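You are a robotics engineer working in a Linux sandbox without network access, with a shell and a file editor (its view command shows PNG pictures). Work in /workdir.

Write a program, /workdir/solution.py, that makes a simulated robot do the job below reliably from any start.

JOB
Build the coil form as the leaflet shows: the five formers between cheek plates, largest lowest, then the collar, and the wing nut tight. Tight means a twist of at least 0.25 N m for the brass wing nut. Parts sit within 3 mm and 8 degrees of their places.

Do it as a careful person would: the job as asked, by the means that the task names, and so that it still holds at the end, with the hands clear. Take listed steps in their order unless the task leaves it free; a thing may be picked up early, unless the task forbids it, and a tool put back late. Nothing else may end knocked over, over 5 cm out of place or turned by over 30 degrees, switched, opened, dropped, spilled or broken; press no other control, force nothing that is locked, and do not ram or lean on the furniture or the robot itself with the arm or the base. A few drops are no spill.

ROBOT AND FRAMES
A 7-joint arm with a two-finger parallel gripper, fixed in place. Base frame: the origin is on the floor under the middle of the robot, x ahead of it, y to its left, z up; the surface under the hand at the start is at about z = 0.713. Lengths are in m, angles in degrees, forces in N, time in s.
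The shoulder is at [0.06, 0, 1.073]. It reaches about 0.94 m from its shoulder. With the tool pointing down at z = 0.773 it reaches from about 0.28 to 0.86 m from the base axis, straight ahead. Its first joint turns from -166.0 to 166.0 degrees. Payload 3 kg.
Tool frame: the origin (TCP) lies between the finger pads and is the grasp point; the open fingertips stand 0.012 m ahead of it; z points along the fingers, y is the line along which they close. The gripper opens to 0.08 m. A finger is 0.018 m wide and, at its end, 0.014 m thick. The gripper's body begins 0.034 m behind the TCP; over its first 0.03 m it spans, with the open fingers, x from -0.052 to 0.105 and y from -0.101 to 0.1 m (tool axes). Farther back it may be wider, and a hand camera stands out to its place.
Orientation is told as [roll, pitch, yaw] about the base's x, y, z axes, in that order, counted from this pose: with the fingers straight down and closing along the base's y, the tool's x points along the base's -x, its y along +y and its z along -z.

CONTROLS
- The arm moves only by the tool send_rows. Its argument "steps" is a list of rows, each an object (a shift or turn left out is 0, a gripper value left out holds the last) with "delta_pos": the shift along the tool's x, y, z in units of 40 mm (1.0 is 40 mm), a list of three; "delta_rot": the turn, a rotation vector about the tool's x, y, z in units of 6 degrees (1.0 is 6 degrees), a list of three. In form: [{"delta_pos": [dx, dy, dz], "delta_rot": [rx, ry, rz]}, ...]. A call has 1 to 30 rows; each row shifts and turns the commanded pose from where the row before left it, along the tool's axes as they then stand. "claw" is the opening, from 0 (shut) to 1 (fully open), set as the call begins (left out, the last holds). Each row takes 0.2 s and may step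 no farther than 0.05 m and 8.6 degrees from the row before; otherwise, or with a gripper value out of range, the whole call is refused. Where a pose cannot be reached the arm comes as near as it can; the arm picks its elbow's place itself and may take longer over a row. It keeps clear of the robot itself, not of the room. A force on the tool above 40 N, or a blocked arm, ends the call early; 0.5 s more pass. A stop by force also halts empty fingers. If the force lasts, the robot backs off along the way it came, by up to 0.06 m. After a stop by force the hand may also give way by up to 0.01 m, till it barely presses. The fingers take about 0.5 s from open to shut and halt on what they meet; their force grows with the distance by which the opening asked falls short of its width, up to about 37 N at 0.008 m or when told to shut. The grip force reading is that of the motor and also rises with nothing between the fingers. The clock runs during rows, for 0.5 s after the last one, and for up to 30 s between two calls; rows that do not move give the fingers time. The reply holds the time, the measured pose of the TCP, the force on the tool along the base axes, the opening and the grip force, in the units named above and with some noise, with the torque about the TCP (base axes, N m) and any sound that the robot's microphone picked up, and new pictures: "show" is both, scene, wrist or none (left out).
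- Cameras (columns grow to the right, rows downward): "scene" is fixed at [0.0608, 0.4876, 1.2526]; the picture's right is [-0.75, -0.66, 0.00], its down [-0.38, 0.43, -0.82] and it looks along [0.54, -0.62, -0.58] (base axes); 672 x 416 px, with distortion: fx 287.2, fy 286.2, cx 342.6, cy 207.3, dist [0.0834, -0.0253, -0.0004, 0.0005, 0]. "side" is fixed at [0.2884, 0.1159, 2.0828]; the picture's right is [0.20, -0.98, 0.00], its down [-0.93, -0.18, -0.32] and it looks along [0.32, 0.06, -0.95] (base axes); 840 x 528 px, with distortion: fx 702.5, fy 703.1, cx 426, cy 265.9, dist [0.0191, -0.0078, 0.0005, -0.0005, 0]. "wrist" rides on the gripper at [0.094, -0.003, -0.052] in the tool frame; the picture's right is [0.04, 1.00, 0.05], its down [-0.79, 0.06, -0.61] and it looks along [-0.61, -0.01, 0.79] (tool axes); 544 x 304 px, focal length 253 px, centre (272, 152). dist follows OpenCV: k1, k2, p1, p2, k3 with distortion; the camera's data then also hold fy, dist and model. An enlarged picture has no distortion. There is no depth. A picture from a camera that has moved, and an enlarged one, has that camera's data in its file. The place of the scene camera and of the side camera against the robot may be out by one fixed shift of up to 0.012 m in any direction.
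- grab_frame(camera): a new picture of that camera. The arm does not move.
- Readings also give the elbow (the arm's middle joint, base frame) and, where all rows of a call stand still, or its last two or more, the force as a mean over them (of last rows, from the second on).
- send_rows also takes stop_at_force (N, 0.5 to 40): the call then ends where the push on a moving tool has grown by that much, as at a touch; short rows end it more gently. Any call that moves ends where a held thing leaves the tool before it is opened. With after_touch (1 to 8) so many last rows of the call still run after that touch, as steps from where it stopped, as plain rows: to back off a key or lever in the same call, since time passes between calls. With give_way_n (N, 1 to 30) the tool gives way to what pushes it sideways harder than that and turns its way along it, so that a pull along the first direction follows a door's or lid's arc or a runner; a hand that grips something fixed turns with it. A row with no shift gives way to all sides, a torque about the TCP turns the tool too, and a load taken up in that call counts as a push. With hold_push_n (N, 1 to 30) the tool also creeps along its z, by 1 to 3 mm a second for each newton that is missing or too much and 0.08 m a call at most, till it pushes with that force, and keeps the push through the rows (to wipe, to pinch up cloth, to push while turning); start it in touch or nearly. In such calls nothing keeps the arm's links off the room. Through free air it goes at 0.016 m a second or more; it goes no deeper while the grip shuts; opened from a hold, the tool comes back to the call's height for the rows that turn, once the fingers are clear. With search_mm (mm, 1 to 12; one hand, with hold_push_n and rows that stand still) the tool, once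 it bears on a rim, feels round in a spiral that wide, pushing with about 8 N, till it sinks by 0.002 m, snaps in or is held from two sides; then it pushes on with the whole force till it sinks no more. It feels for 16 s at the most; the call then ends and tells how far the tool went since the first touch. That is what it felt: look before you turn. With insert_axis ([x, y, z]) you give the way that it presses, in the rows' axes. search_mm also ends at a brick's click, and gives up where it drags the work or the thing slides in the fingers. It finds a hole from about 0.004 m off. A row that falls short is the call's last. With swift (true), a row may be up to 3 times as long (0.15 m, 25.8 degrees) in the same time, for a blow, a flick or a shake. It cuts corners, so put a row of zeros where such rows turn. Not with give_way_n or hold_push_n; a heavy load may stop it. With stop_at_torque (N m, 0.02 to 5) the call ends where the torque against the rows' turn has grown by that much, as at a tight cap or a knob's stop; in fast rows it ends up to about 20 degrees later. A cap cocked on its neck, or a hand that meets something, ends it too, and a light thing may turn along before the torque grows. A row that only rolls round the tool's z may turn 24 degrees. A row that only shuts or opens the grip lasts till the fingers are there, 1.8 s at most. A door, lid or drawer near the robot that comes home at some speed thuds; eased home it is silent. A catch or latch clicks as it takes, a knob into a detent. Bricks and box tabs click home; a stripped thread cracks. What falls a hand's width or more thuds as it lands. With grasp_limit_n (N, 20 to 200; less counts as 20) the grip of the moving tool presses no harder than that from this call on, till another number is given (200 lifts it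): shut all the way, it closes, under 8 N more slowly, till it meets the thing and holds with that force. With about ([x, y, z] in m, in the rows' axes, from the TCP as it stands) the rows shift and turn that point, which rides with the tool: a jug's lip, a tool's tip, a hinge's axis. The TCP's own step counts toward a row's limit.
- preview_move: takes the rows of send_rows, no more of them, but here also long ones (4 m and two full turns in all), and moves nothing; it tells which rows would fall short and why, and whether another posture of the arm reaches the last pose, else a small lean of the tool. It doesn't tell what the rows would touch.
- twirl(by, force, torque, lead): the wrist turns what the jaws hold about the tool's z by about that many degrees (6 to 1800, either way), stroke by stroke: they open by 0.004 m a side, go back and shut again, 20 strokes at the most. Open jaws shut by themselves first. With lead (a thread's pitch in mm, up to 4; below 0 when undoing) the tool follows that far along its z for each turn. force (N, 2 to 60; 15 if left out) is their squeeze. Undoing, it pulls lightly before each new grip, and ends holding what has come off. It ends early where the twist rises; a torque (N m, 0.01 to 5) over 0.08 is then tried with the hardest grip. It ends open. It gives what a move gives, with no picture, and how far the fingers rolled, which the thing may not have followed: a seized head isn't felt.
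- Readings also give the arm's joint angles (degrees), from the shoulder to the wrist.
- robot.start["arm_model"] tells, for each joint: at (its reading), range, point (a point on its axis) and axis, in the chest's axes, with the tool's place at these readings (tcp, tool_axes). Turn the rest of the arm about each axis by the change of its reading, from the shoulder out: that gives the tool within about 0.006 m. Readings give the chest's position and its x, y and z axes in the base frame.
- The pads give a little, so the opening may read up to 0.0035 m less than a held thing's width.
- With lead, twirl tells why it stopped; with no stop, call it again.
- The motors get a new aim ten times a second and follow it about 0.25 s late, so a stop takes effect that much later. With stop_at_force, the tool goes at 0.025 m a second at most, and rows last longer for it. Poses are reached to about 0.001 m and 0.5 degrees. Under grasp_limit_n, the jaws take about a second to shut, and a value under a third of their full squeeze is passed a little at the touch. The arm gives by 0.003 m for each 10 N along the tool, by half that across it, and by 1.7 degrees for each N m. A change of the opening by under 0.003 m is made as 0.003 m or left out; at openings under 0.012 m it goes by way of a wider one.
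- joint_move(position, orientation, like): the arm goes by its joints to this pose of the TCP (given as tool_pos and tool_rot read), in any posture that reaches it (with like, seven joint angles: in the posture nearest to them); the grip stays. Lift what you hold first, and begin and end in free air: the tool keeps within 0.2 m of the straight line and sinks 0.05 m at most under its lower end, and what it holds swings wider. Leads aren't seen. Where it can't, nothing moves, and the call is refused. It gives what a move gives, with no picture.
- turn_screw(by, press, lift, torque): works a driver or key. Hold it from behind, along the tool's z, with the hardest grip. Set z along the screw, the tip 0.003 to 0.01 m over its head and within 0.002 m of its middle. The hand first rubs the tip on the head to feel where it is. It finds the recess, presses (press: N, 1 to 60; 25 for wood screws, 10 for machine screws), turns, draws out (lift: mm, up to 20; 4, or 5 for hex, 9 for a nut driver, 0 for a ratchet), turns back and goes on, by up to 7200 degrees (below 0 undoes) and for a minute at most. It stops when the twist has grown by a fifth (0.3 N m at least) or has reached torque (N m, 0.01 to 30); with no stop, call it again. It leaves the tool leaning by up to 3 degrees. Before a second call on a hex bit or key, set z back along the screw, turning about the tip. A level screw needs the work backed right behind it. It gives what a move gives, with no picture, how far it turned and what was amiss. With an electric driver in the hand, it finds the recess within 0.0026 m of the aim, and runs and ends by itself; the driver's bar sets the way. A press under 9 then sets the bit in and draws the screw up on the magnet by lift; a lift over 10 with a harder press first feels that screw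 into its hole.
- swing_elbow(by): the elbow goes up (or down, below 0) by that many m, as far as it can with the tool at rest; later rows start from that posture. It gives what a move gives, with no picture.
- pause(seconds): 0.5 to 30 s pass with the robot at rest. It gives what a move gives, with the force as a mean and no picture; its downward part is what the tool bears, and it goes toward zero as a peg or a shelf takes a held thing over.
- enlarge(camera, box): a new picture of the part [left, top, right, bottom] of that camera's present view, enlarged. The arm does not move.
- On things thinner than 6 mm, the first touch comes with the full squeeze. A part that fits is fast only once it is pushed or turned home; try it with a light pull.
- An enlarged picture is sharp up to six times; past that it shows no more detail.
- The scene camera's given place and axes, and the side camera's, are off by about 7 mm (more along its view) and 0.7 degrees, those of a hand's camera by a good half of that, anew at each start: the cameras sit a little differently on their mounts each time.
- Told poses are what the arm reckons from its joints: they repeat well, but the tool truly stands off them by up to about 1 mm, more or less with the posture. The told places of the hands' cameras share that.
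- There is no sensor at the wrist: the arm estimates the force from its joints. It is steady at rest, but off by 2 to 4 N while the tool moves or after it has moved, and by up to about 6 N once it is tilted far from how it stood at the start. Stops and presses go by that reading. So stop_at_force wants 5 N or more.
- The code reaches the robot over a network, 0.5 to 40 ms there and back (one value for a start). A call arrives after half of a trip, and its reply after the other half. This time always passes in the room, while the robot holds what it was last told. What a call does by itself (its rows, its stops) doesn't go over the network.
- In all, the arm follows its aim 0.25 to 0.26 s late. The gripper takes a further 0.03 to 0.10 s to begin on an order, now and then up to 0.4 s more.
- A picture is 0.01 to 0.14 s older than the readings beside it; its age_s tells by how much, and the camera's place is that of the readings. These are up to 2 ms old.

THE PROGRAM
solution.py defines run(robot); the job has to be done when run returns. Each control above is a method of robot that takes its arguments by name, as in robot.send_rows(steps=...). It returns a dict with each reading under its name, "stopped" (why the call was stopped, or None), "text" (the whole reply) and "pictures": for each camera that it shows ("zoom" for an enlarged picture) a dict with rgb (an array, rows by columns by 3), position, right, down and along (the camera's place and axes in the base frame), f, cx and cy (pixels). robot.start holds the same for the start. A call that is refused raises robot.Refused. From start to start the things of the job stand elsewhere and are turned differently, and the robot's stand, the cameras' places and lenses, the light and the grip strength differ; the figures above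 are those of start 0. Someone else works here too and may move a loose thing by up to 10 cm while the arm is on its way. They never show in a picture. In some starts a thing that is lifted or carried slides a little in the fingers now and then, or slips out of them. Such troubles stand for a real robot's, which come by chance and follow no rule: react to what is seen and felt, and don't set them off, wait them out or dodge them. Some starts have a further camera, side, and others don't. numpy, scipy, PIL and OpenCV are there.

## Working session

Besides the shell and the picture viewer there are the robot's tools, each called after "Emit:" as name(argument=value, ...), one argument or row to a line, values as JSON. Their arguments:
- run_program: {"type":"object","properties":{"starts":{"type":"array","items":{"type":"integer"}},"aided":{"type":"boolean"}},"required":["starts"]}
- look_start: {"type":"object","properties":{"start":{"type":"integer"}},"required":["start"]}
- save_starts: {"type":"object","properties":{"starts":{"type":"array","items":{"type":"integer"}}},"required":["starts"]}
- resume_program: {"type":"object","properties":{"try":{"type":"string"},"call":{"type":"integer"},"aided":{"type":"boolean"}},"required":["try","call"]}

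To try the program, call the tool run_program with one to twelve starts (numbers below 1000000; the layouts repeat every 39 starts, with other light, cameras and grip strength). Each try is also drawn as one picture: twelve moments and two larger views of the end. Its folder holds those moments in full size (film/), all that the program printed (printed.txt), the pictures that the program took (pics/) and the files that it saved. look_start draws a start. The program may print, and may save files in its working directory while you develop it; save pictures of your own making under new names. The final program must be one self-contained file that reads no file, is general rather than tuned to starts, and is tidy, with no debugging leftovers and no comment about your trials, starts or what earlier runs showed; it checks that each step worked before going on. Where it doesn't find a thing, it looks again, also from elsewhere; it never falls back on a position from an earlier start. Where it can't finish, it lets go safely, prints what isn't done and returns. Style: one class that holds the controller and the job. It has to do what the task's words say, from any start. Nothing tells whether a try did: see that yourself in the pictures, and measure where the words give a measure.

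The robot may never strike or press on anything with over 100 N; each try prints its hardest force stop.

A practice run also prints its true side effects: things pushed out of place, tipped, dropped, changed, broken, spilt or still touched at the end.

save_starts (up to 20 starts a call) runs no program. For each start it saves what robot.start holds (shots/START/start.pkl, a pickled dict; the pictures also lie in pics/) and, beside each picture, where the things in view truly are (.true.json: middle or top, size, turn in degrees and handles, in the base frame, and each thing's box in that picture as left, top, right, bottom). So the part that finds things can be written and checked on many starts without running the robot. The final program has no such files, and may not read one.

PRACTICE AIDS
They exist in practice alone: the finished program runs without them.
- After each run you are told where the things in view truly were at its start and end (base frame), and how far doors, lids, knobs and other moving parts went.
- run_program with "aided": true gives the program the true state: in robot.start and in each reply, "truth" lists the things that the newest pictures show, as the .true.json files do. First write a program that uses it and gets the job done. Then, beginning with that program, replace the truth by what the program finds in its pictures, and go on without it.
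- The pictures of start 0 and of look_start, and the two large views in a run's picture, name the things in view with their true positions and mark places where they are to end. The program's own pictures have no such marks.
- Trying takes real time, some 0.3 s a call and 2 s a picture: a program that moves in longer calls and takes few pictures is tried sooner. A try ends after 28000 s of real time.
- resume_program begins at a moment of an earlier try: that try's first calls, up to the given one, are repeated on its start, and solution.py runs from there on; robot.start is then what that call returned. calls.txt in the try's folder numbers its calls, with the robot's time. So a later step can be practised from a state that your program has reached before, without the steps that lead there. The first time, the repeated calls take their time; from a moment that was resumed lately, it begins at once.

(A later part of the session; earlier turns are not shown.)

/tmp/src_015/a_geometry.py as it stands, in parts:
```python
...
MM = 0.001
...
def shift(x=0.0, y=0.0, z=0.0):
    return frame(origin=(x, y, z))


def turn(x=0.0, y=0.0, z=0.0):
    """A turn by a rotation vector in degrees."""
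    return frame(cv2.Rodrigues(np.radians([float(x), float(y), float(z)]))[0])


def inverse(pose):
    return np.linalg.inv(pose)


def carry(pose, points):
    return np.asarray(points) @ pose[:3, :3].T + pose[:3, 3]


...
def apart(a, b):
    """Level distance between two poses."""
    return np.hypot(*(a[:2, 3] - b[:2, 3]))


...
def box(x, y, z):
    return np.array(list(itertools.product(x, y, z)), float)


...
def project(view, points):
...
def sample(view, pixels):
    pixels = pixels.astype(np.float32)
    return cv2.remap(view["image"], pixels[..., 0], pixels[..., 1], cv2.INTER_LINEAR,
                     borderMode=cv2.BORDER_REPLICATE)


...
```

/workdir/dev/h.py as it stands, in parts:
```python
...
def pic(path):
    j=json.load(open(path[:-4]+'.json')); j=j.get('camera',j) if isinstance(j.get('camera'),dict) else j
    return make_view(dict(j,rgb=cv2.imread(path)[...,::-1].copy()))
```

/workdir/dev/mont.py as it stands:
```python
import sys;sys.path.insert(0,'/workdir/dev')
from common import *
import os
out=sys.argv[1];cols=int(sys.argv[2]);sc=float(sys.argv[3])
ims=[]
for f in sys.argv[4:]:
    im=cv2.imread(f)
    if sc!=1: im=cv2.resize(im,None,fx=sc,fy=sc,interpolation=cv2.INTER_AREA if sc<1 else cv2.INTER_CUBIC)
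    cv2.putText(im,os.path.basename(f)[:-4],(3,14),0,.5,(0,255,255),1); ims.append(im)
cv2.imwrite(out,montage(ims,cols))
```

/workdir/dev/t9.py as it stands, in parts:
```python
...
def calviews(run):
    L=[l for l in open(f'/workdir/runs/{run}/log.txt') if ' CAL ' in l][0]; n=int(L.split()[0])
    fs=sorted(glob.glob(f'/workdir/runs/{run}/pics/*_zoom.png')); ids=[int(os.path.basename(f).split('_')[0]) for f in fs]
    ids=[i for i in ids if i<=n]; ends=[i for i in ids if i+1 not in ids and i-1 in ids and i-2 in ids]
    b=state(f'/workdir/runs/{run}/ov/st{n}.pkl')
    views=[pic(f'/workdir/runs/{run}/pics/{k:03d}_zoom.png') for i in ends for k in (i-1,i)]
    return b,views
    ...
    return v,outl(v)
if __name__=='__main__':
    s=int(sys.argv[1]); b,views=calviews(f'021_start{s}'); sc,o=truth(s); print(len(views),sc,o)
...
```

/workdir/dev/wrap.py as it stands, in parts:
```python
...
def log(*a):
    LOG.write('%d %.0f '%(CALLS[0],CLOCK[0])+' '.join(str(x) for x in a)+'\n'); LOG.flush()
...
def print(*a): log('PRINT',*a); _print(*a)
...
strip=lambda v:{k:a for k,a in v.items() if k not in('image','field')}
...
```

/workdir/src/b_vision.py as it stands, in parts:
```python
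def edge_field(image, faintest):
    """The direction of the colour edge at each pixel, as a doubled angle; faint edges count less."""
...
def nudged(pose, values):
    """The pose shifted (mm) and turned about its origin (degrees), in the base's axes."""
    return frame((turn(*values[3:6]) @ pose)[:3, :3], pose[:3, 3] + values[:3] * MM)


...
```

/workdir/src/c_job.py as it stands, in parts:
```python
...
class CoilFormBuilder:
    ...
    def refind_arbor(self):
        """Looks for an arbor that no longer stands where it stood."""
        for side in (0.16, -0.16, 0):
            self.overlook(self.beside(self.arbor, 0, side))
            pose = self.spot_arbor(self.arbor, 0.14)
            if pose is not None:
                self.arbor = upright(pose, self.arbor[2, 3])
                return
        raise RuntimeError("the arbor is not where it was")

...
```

```bash
cd /workdir && python - <<'E'
import glob,re,numpy as np
for f in sorted(glob.glob('runs/*/log.txt')):
    L=open(f).read().split('\n'); arb=None; g=None
    for i,l in enumerate(L):
        if ' CAL ' in l: arb=np.array([float(x) for x in re.findall(r'-?\d+\.?\d*',l.split('CAL')[1])[:3]])
        if ' grasp ' in l and 'tool' in l: g=l
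        if 'held thing left' in l and arb is not None and g:
            p=np.array([float(x) for x in re.findall(r'-?\d+\.?\d*',l.split('} ')[1])[:3]]); q=np.array([float(x) for x in re.findall(r'-?\d+\.?\d*',g.split('[')[1])[:3]])
            print(f.split('/')[1],g.split()[3],'from pick %.0f up %.0f to arbor %.0f'%(np.hypot(*(p-q)[:2]),p[2]-q[2],np.hypot(*(p-arb)[:2])),end=' | ')
E
echo; ls -d runs/01[0-6]* runs/021* runs/023* | wc -l; for s in 215 216 217 218 219 220 222; do ls runs/023_start$s/pics/*wrist.png | tail -1; done > /tmp/l; python dev/mont.py dev/a.png 3 1.0 $(cat /tmp/l) $(ls runs/023_start220/pics/*scene.png | tail -1)
```

```text
015_start106 cheek from pick 125 up 171 to arbor 227 | 015_start106 collar from pick 2 up 35 to arbor 227 | 015_start90 cheek from pick 27 up 33 to arbor 304 | 015_start90 cheek from pick 5 up 158 to arbor 202 | 015_start90 wing from pick 23 up 172 to arbor 276 | 016_start106 red from pick 24 up 41 to arbor 312 | 016_start90 green from pick 10 up 177 to arbor 138 | 016_start90 cheek from pick 20 up 165 to arbor 393 | 021_start201 yellow from pick 10 up 42 to arbor 323 | 021_start203 cheek from pick 23 up 172 to arbor 275 | 021_start203 blue from pick 281 up 183 to arbor 85 | 021_start208 cheek from pick 27 up 32 to arbor 275 | 021_start208 cheek from pick 61 up 163 to arbor 275 | 021_start211 cheek from pick 28 up 170 to arbor 155 | 021_start213 cheek from pick 42 up 167 to arbor 190 | 023_start215 cheek from pick 25 up 155 to arbor 295 | 023_start215 cheek from pick 25 up 162 to arbor 321 | 023_start215 cheek from pick 99 up 160 to arbor 335 | 023_start215 green from pick 11 up 105 to arbor 258 | 023_start215 cheek from pick 27 up 31 to arbor 340 | 023_start216 cheek from pick 26 up 158 to arbor 403 | 023_start218 cheek from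 pick 30 up 34 to arbor 151 | 023_start219 cheek from pick 30 up 163 to arbor 244 | 023_start219 cheek from pick 79 up 170 to arbor 203 | 
47
```

View /workdir/dev/a.png

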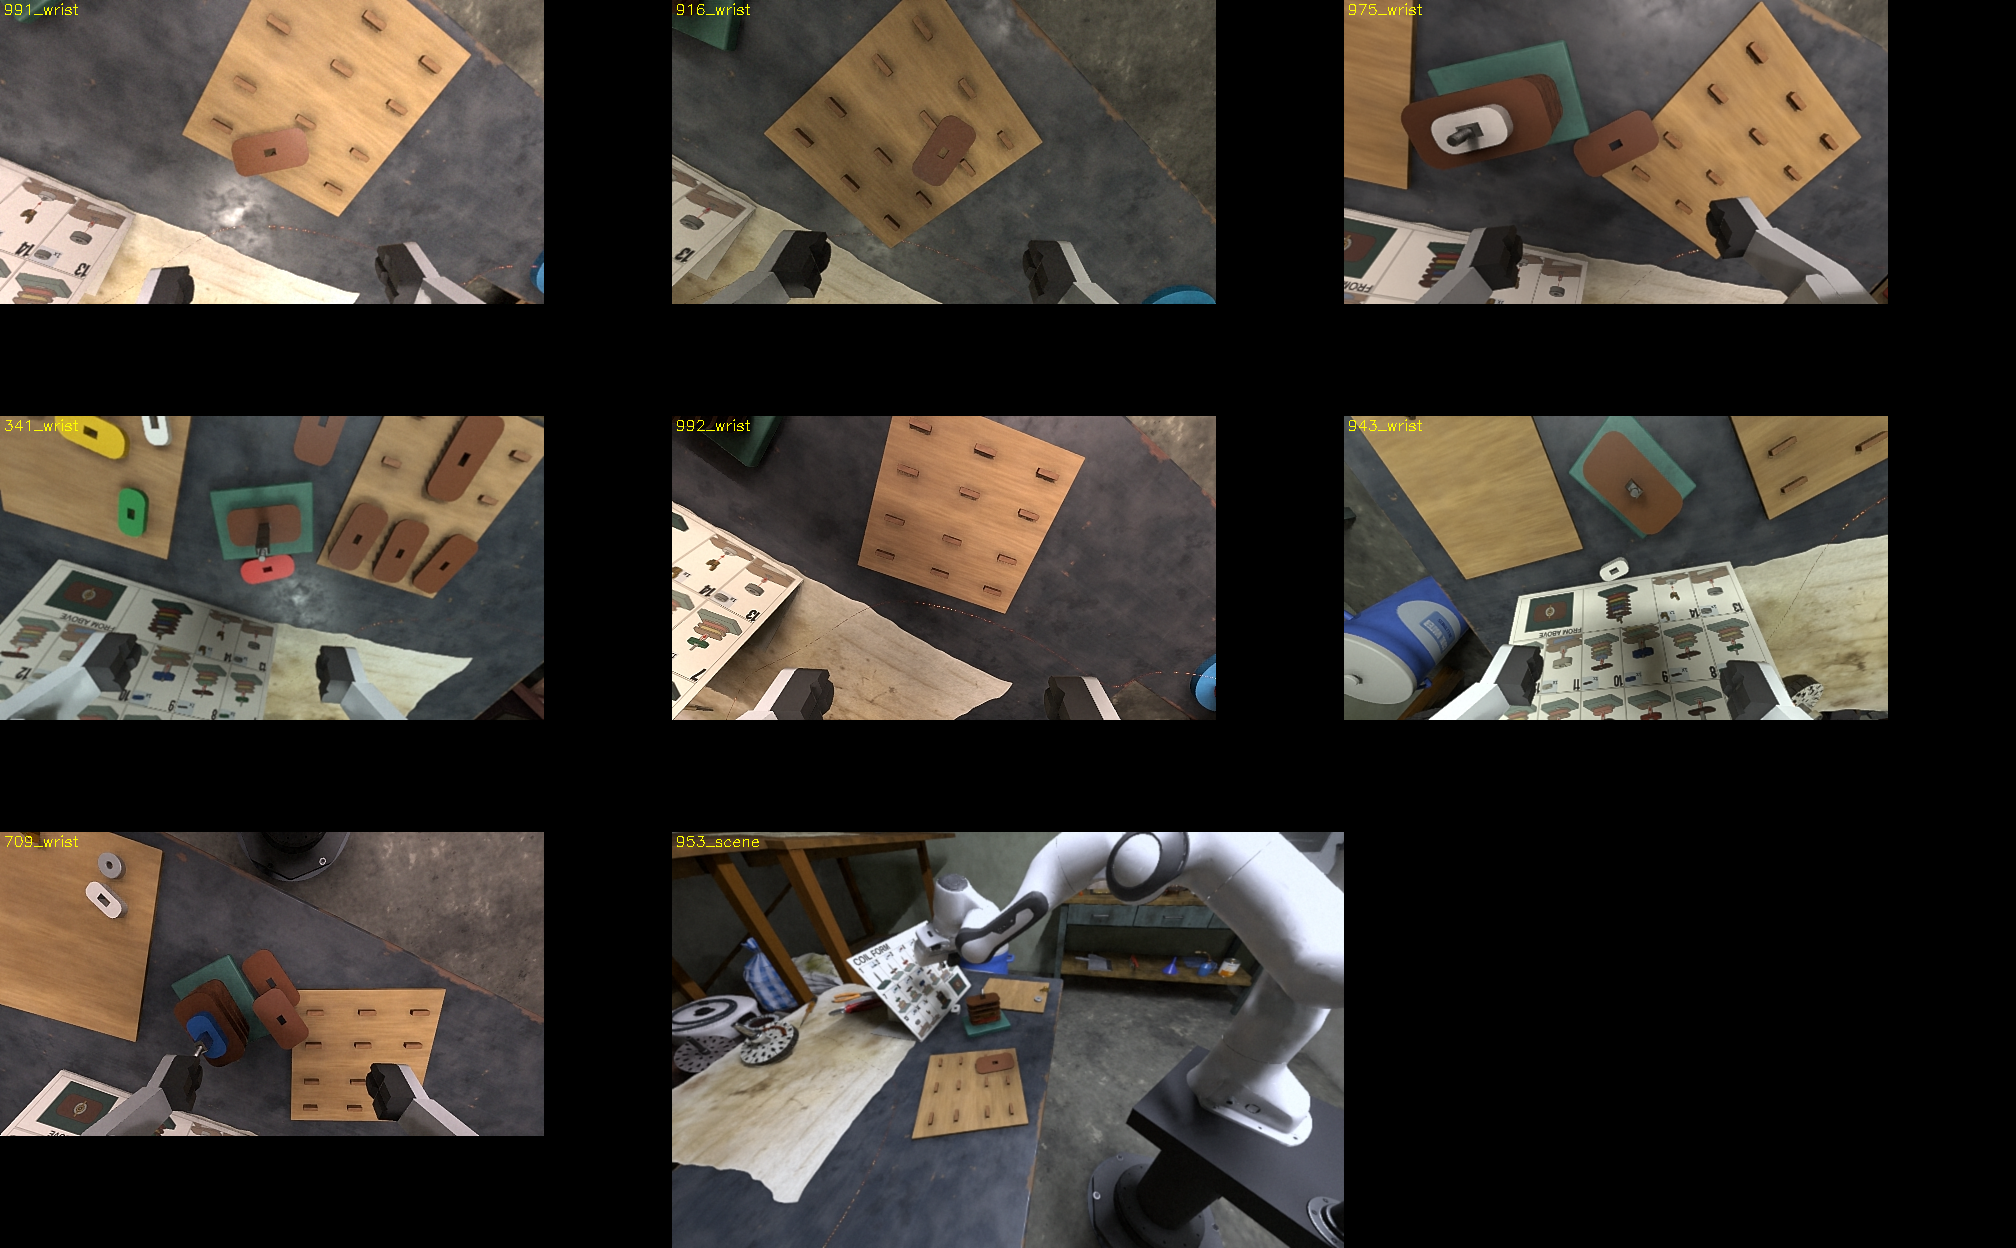

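```bash
cd /workdir/dev && cat > t12.py <<'E'
from h import *
import re
num=lambda s:[float(x) for x in re.findall(r'-?\d+\.?\d*',s)]
def cases():
  for f in sorted(glob.glob('/workdir/runs/02[13]*/log.txt')):
    d=os.path.dirname(f); L=open(f).read().split('\n'); zs=None
    for i,l in enumerate(L):
        if ' CAL ' in l: c=num(l.split('CAL')[1]); z0=c[2]; sc=c[5]; mount=nudged(np.eye(4),np.array(c[6:12]))
        if ' grasp cheek' in l:
            v=num(l.split('plate')[1]); n=int(l.split()[0])
            rest=[x for x in L[i+1:i+12] if 'PRINT' in x or "'claw': 0.0}" in x]
            if not rest or 'not where' in rest[0]: continue
            pose=shift(*np.array(v[:3])*MM)@turn(z=v[3])
            yield dict(d=d,n=n,pose=pose,tilt=v[4],back=v[5]*MM,h=v[2]-z0,z0=z0*MM,sc=sc,mount=mount,bad='landed' in rest[0],op=v[10]*MM,fit=int(L[i-1].split()[3]))
def views(c):
    zs=sorted((int(os.path.basename(f).split('_')[0]),f) for f in glob.glob(c['d']+'/pics/*_zoom.png'))
    calls=[l.split() for l in open(c['d']+'/calls.txt')]; k=sum(1 for l in calls if int(l[0])<=c['n'] and l[3]=='enlarge')
    V=[pic(f) for _,f in zs[k-2:k]]
    for v in V: v['camera']=v['told']@c['mount']
    return V
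if __name__=='__main__':
    C=list(cases()); odd=[c for c in C if c['h']<16*c['sc'] or c['tilt']>2 or c['bad']]
    print(len(C),len(odd),sum(c['bad'] for c in odd))
    ims=[];last=None
    for c in odd:
        if last is not None and apart(last,c['pose'])<.006: continue
        last=c['pose']; v=views(c)[1]; im=v['rgb'][...,::-1].copy()
        for e in odd:
          if e['d']==c['d'] and apart(e['pose'],c['pose'])<.006:
            for s in(1,-1):
                y=.028*c['sc']+e['op']/2
                q=project(v,carry(e['pose'],[(e['back']+a,s*(y+b),0) for a,b in[(-.009,0),(.009,0),(.009,.014),(-.009,.014)]]))
                cv2.polylines(im,[q.astype(np.int32)],True,(0,0,255) if e['bad'] else (0,255,0),1)
        cv2.putText(im,'%s %d h%.0f t%.0f'%(c['d'][-3:],c['n'],c['h'],c['tilt']),(5,18),0,.6,(0,255,255),2); ims.append(im)
    print(len(ims)); ims=ims[:30]; ims+=[ims[0]*0]*(-len(ims)%5)
    cv2.imwrite('a.png',cv2.resize(np.vstack([np.hstack(ims[i:i+5]) for i in range(0,len(ims),5)]),None,fx=.66,fy=.66,interpolation=cv2.INTER_AREA))
E
python t12.py
```

```text
193 73 49
32
```

View /workdir/dev/a.png

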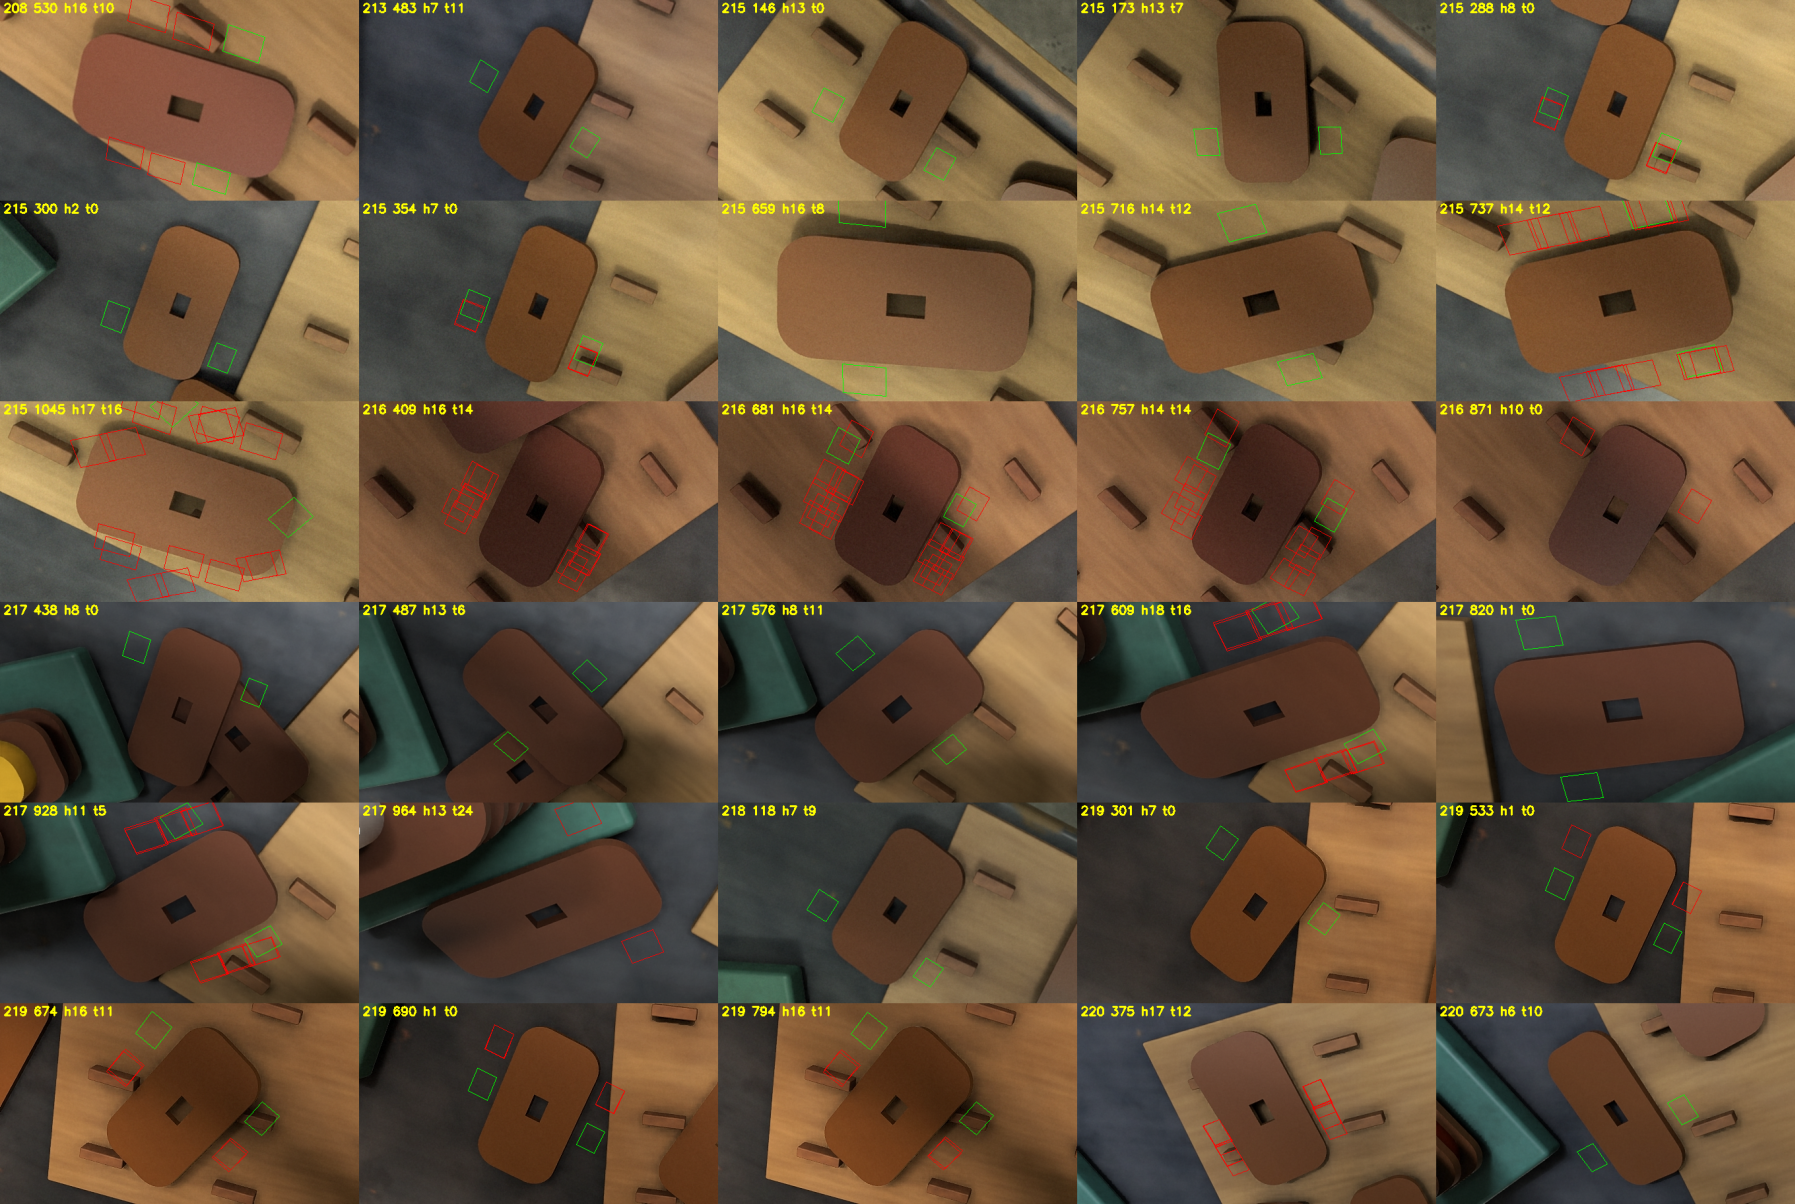

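```bash
cd /workdir && python - <<'E'
import glob,re,ast,numpy as np
num=lambda s:[float(x) for x in re.findall(r'-?\d+\.?\d*',s)]
for f in sorted(glob.glob('runs/023*/log.txt')):
    L=open(f).read().split('\n'); out=[]
    for i,l in enumerate(L):
        if ' CAL ' in l: arb=np.array(num(l.split('CAL')[1])[:3])
        if ' DROP ' in l and 'cheek' not in l:
            k=l.split()[3]; k={'collar':'clamp','wing':'brass'}.get(k,k); p=np.array(num(l.split('[')[1])[:3])
            T=[ast.literal_eval(x.split('TRUTH')[1].strip()) for x in L[i:i+5] if 'TRUTH' in x]
            e=[e for e in T[0] if e[0]==k and e[3]>600] if T else []
            out.append('%s@%s da%.0f'%(k[:3],l.split()[0],np.hypot(*(p-arb)[:2]))+(' > da%.0f h%.0f t%d'%(np.hypot(*(e[0][1:3]-arb[:2])),e[0][3]-arb[2],e[0][5]) if e else ' ?'))
    print(f[14:17],' | '.join(out))
E
grep -h "blocked\|passed its limit\|fell short" runs/023_start221/log.txt runs/023_start216/log.txt | grep call | cut -c1-130; grep -B4 -m1 "blocked" runs/023_start220/log.txt | cut -c1-200
```

```text
215 red@230 da21 > da162 h6 t180 | yel@427 da203 > da228 h15 t0 | gre@603 da258 > da250 h12 t165 | blu@878 da228 > da261 h15 t0 | whi@1259 da16 > da68 h11 t15
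216 red@175 da221 > da231 h16 t0 | yel@268 da264 > da293 h16 t0 | gre@359 da180 > da169 h16 t0 | blu@467 da233 > da288 h16 t0 | whi@604 da100 > da156 h16 t0
217 red@205 da126 > da107 h12 t172 | yel@373 da230 > da224 h16 t0 | gre@529 da171 > da166 h16 t0 | blu@695 da311 > da295 h16 t0 | whi@866 da165 > da172 h16 t0
218 red@226 da66 > da5 h182 t0
219 red@168 da82 > da124 h29 t0 | yel@367 da88 > da117 h14 t11 | gre@485 da177 > da166 h15 t0 | blu@591 da295 > da293 h15 t0 | whi@747 da156 > da164 h15 t0 | cla@856 da48 > da44 h135 t180
220 red@139 da132 > da116 h14 t11 | yel@277 da81 > da90 h7 t0 | gre@433 da92 > da93 h12 t9 | blu@544 da80 > da128 h16 t0 | whi@716 da12 > da74 h182 t4
221 red@175 da92 > da102 h21 t28 | yel@504 da96 > da146 h9 t179 | gre@613 da202 > da207 h17 t0 | blu@731 da111 > da127 h8 t0 | whi@885 da17 > da193 h8 t0 | cla@1122 da143 > da104 h6 t180 | bra@1215 da330 > da288 h18 t124
222 red@198 da83 > da217 h7 t0 | yel@299 da176 > da163 h23 t14 | gre@415 da177 > da169 h16 t0 | blu@513 da93 > da117 h7 t0
908 1245   call send_rows {} [624.1 590.4 759.9] F [2.0, 0.0, 3.0] Tz -0.03 w 0.0419 q7 -110.2 the forearm leant on something, up 
923 1271   call send_rows {'stop_at_force': 7.0} [616.2 586.1 737. ] F [1.7, 1.1, 2.4] Tz -0.12 w 0.0419 q7 -123.1 stopped in row 
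934 1294   call send_rows {} [627.4 587.3 762.4] F [1.3, 0.6, 2.3] Tz 0.01 w 0.0381 q7 97.1 the wrist leant on something, up to 27
734 882   call send_rows {} [ 49.3 604.  748.3] F [1.0, -1.0, 2.7] Tz 0.11 w 0.065 q7 -164.2 stopped in row 2: the force on the to
735 945   fit 167 confirm white 0.95 d [-0.7  0.8  0. ] [-0.  -0.  -0.1] share 1.00
735 945  drag 4.1786165577454435 [850.5 297.7 705.3] y143.2 t0.0 to [852.8 285.9 705.3] y-176.8 t0.0 tool [-1.7 -0.7 29.1] y21.8 t150.0 0.012 1.9s
737 959   call send_rows {'stop_at_force': 12} [852.5 298.1 779.9] F [-0.9, 1.0, 1.6] Tz -0.23 w 0.0125 q7 -114.3 
738 959   fit 168 confirm white 0.98 d [ 1.  -0.3 -1.5] [-0.  -0.   0.1] share 1.00
739 960   call send_rows {} [852.7 297.6 753. ] F [1.6, 1.5, -0.2] Tz -0.35 w 0.0125 q7 -115.0 the forearm leant on something, up to 24 N | stopped in row 2: the arm was blocked (forearm on something 
```

```bash
cd /workdir/dev && cat > t13.py <<'E'
from t12 import *
C=list(cases()); odd=[c for c in C if c['h']<16*c['sc'] or c['tilt']>2 or c['bad']]
def wide(c):
    zs=sorted((int(os.path.basename(f).split('_')[0]),f) for f in glob.glob(c['d']+'/pics/*_zoom.png'))
    calls=[l.split() for l in open(c['d']+'/calls.txt')]; k=sum(1 for l in calls if int(l[0])<=c['n'] and l[3]=='enlarge')
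    ws=sorted((int(os.path.basename(f).split('_')[0]),f) for f in glob.glob(c['d']+'/pics/*_wrist.png'))
    v=pic([f for i,f in ws if i<zs[k-1][0]][-1]); v['camera']=v['told']@c['mount']; return v
ims=[];last=None
for c in odd+[c for c in C if all(c is not o for o in odd)][::16]:
    if last is not None and apart(last,c['pose'])<.006: continue
    last=c['pose']; v=wide(c); busy=np.linalg.norm(edge_field(v['image'],10),axis=2)
    x,y=np.meshgrid(np.arange(-70,70,.66)*MM,np.arange(-60,60,.66)*MM)
    px=project(v,carry(c['pose'],np.dstack([x,y,0*x+.003]))); im=sample(v,px)[...,::-1].astype(np.uint8).copy()
    prof=[]
    for b in np.arange(-36,37,4)*MM:
        ys=.028*c['sc']+np.linspace(.004,.02,9)
        q=project(v,carry(c['pose'],box(b+np.linspace(-.011,.011,12),np.r_[ys,-ys],(0.003,))))
        prof.append(((b/MM+70)/.66,150-300*sample({'image':busy},q[None]).mean()))
    cv2.polylines(im,[np.int32(prof)],False,(255,255,255),1); cv2.line(im,(50,150),(160,150),(255,200,0),1)
    for e in C:
        if e['d']==c['d'] and apart(e['pose'],c['pose'])<.006:
            u=int((carry(inverse(c['pose'])@e['pose'],[e['back'],0,0])[0]/MM+70)/.66); cv2.line(im,(u,55),(u,70),(0,0,255) if e['bad'] else (0,255,0),2)
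    cv2.putText(im,'%s %d'%(c['d'][-3:],c['n']),(2,12),0,.4,(0,255,255),1); ims.append(im)
ims+=[ims[0]*0]*(-len(ims)%8)
cv2.imwrite('a.png',np.vstack([np.hstack(ims[i:i+8]) for i in range(0,len(ims),8)]))
E
python t13.py
```

```text
(no output)
```

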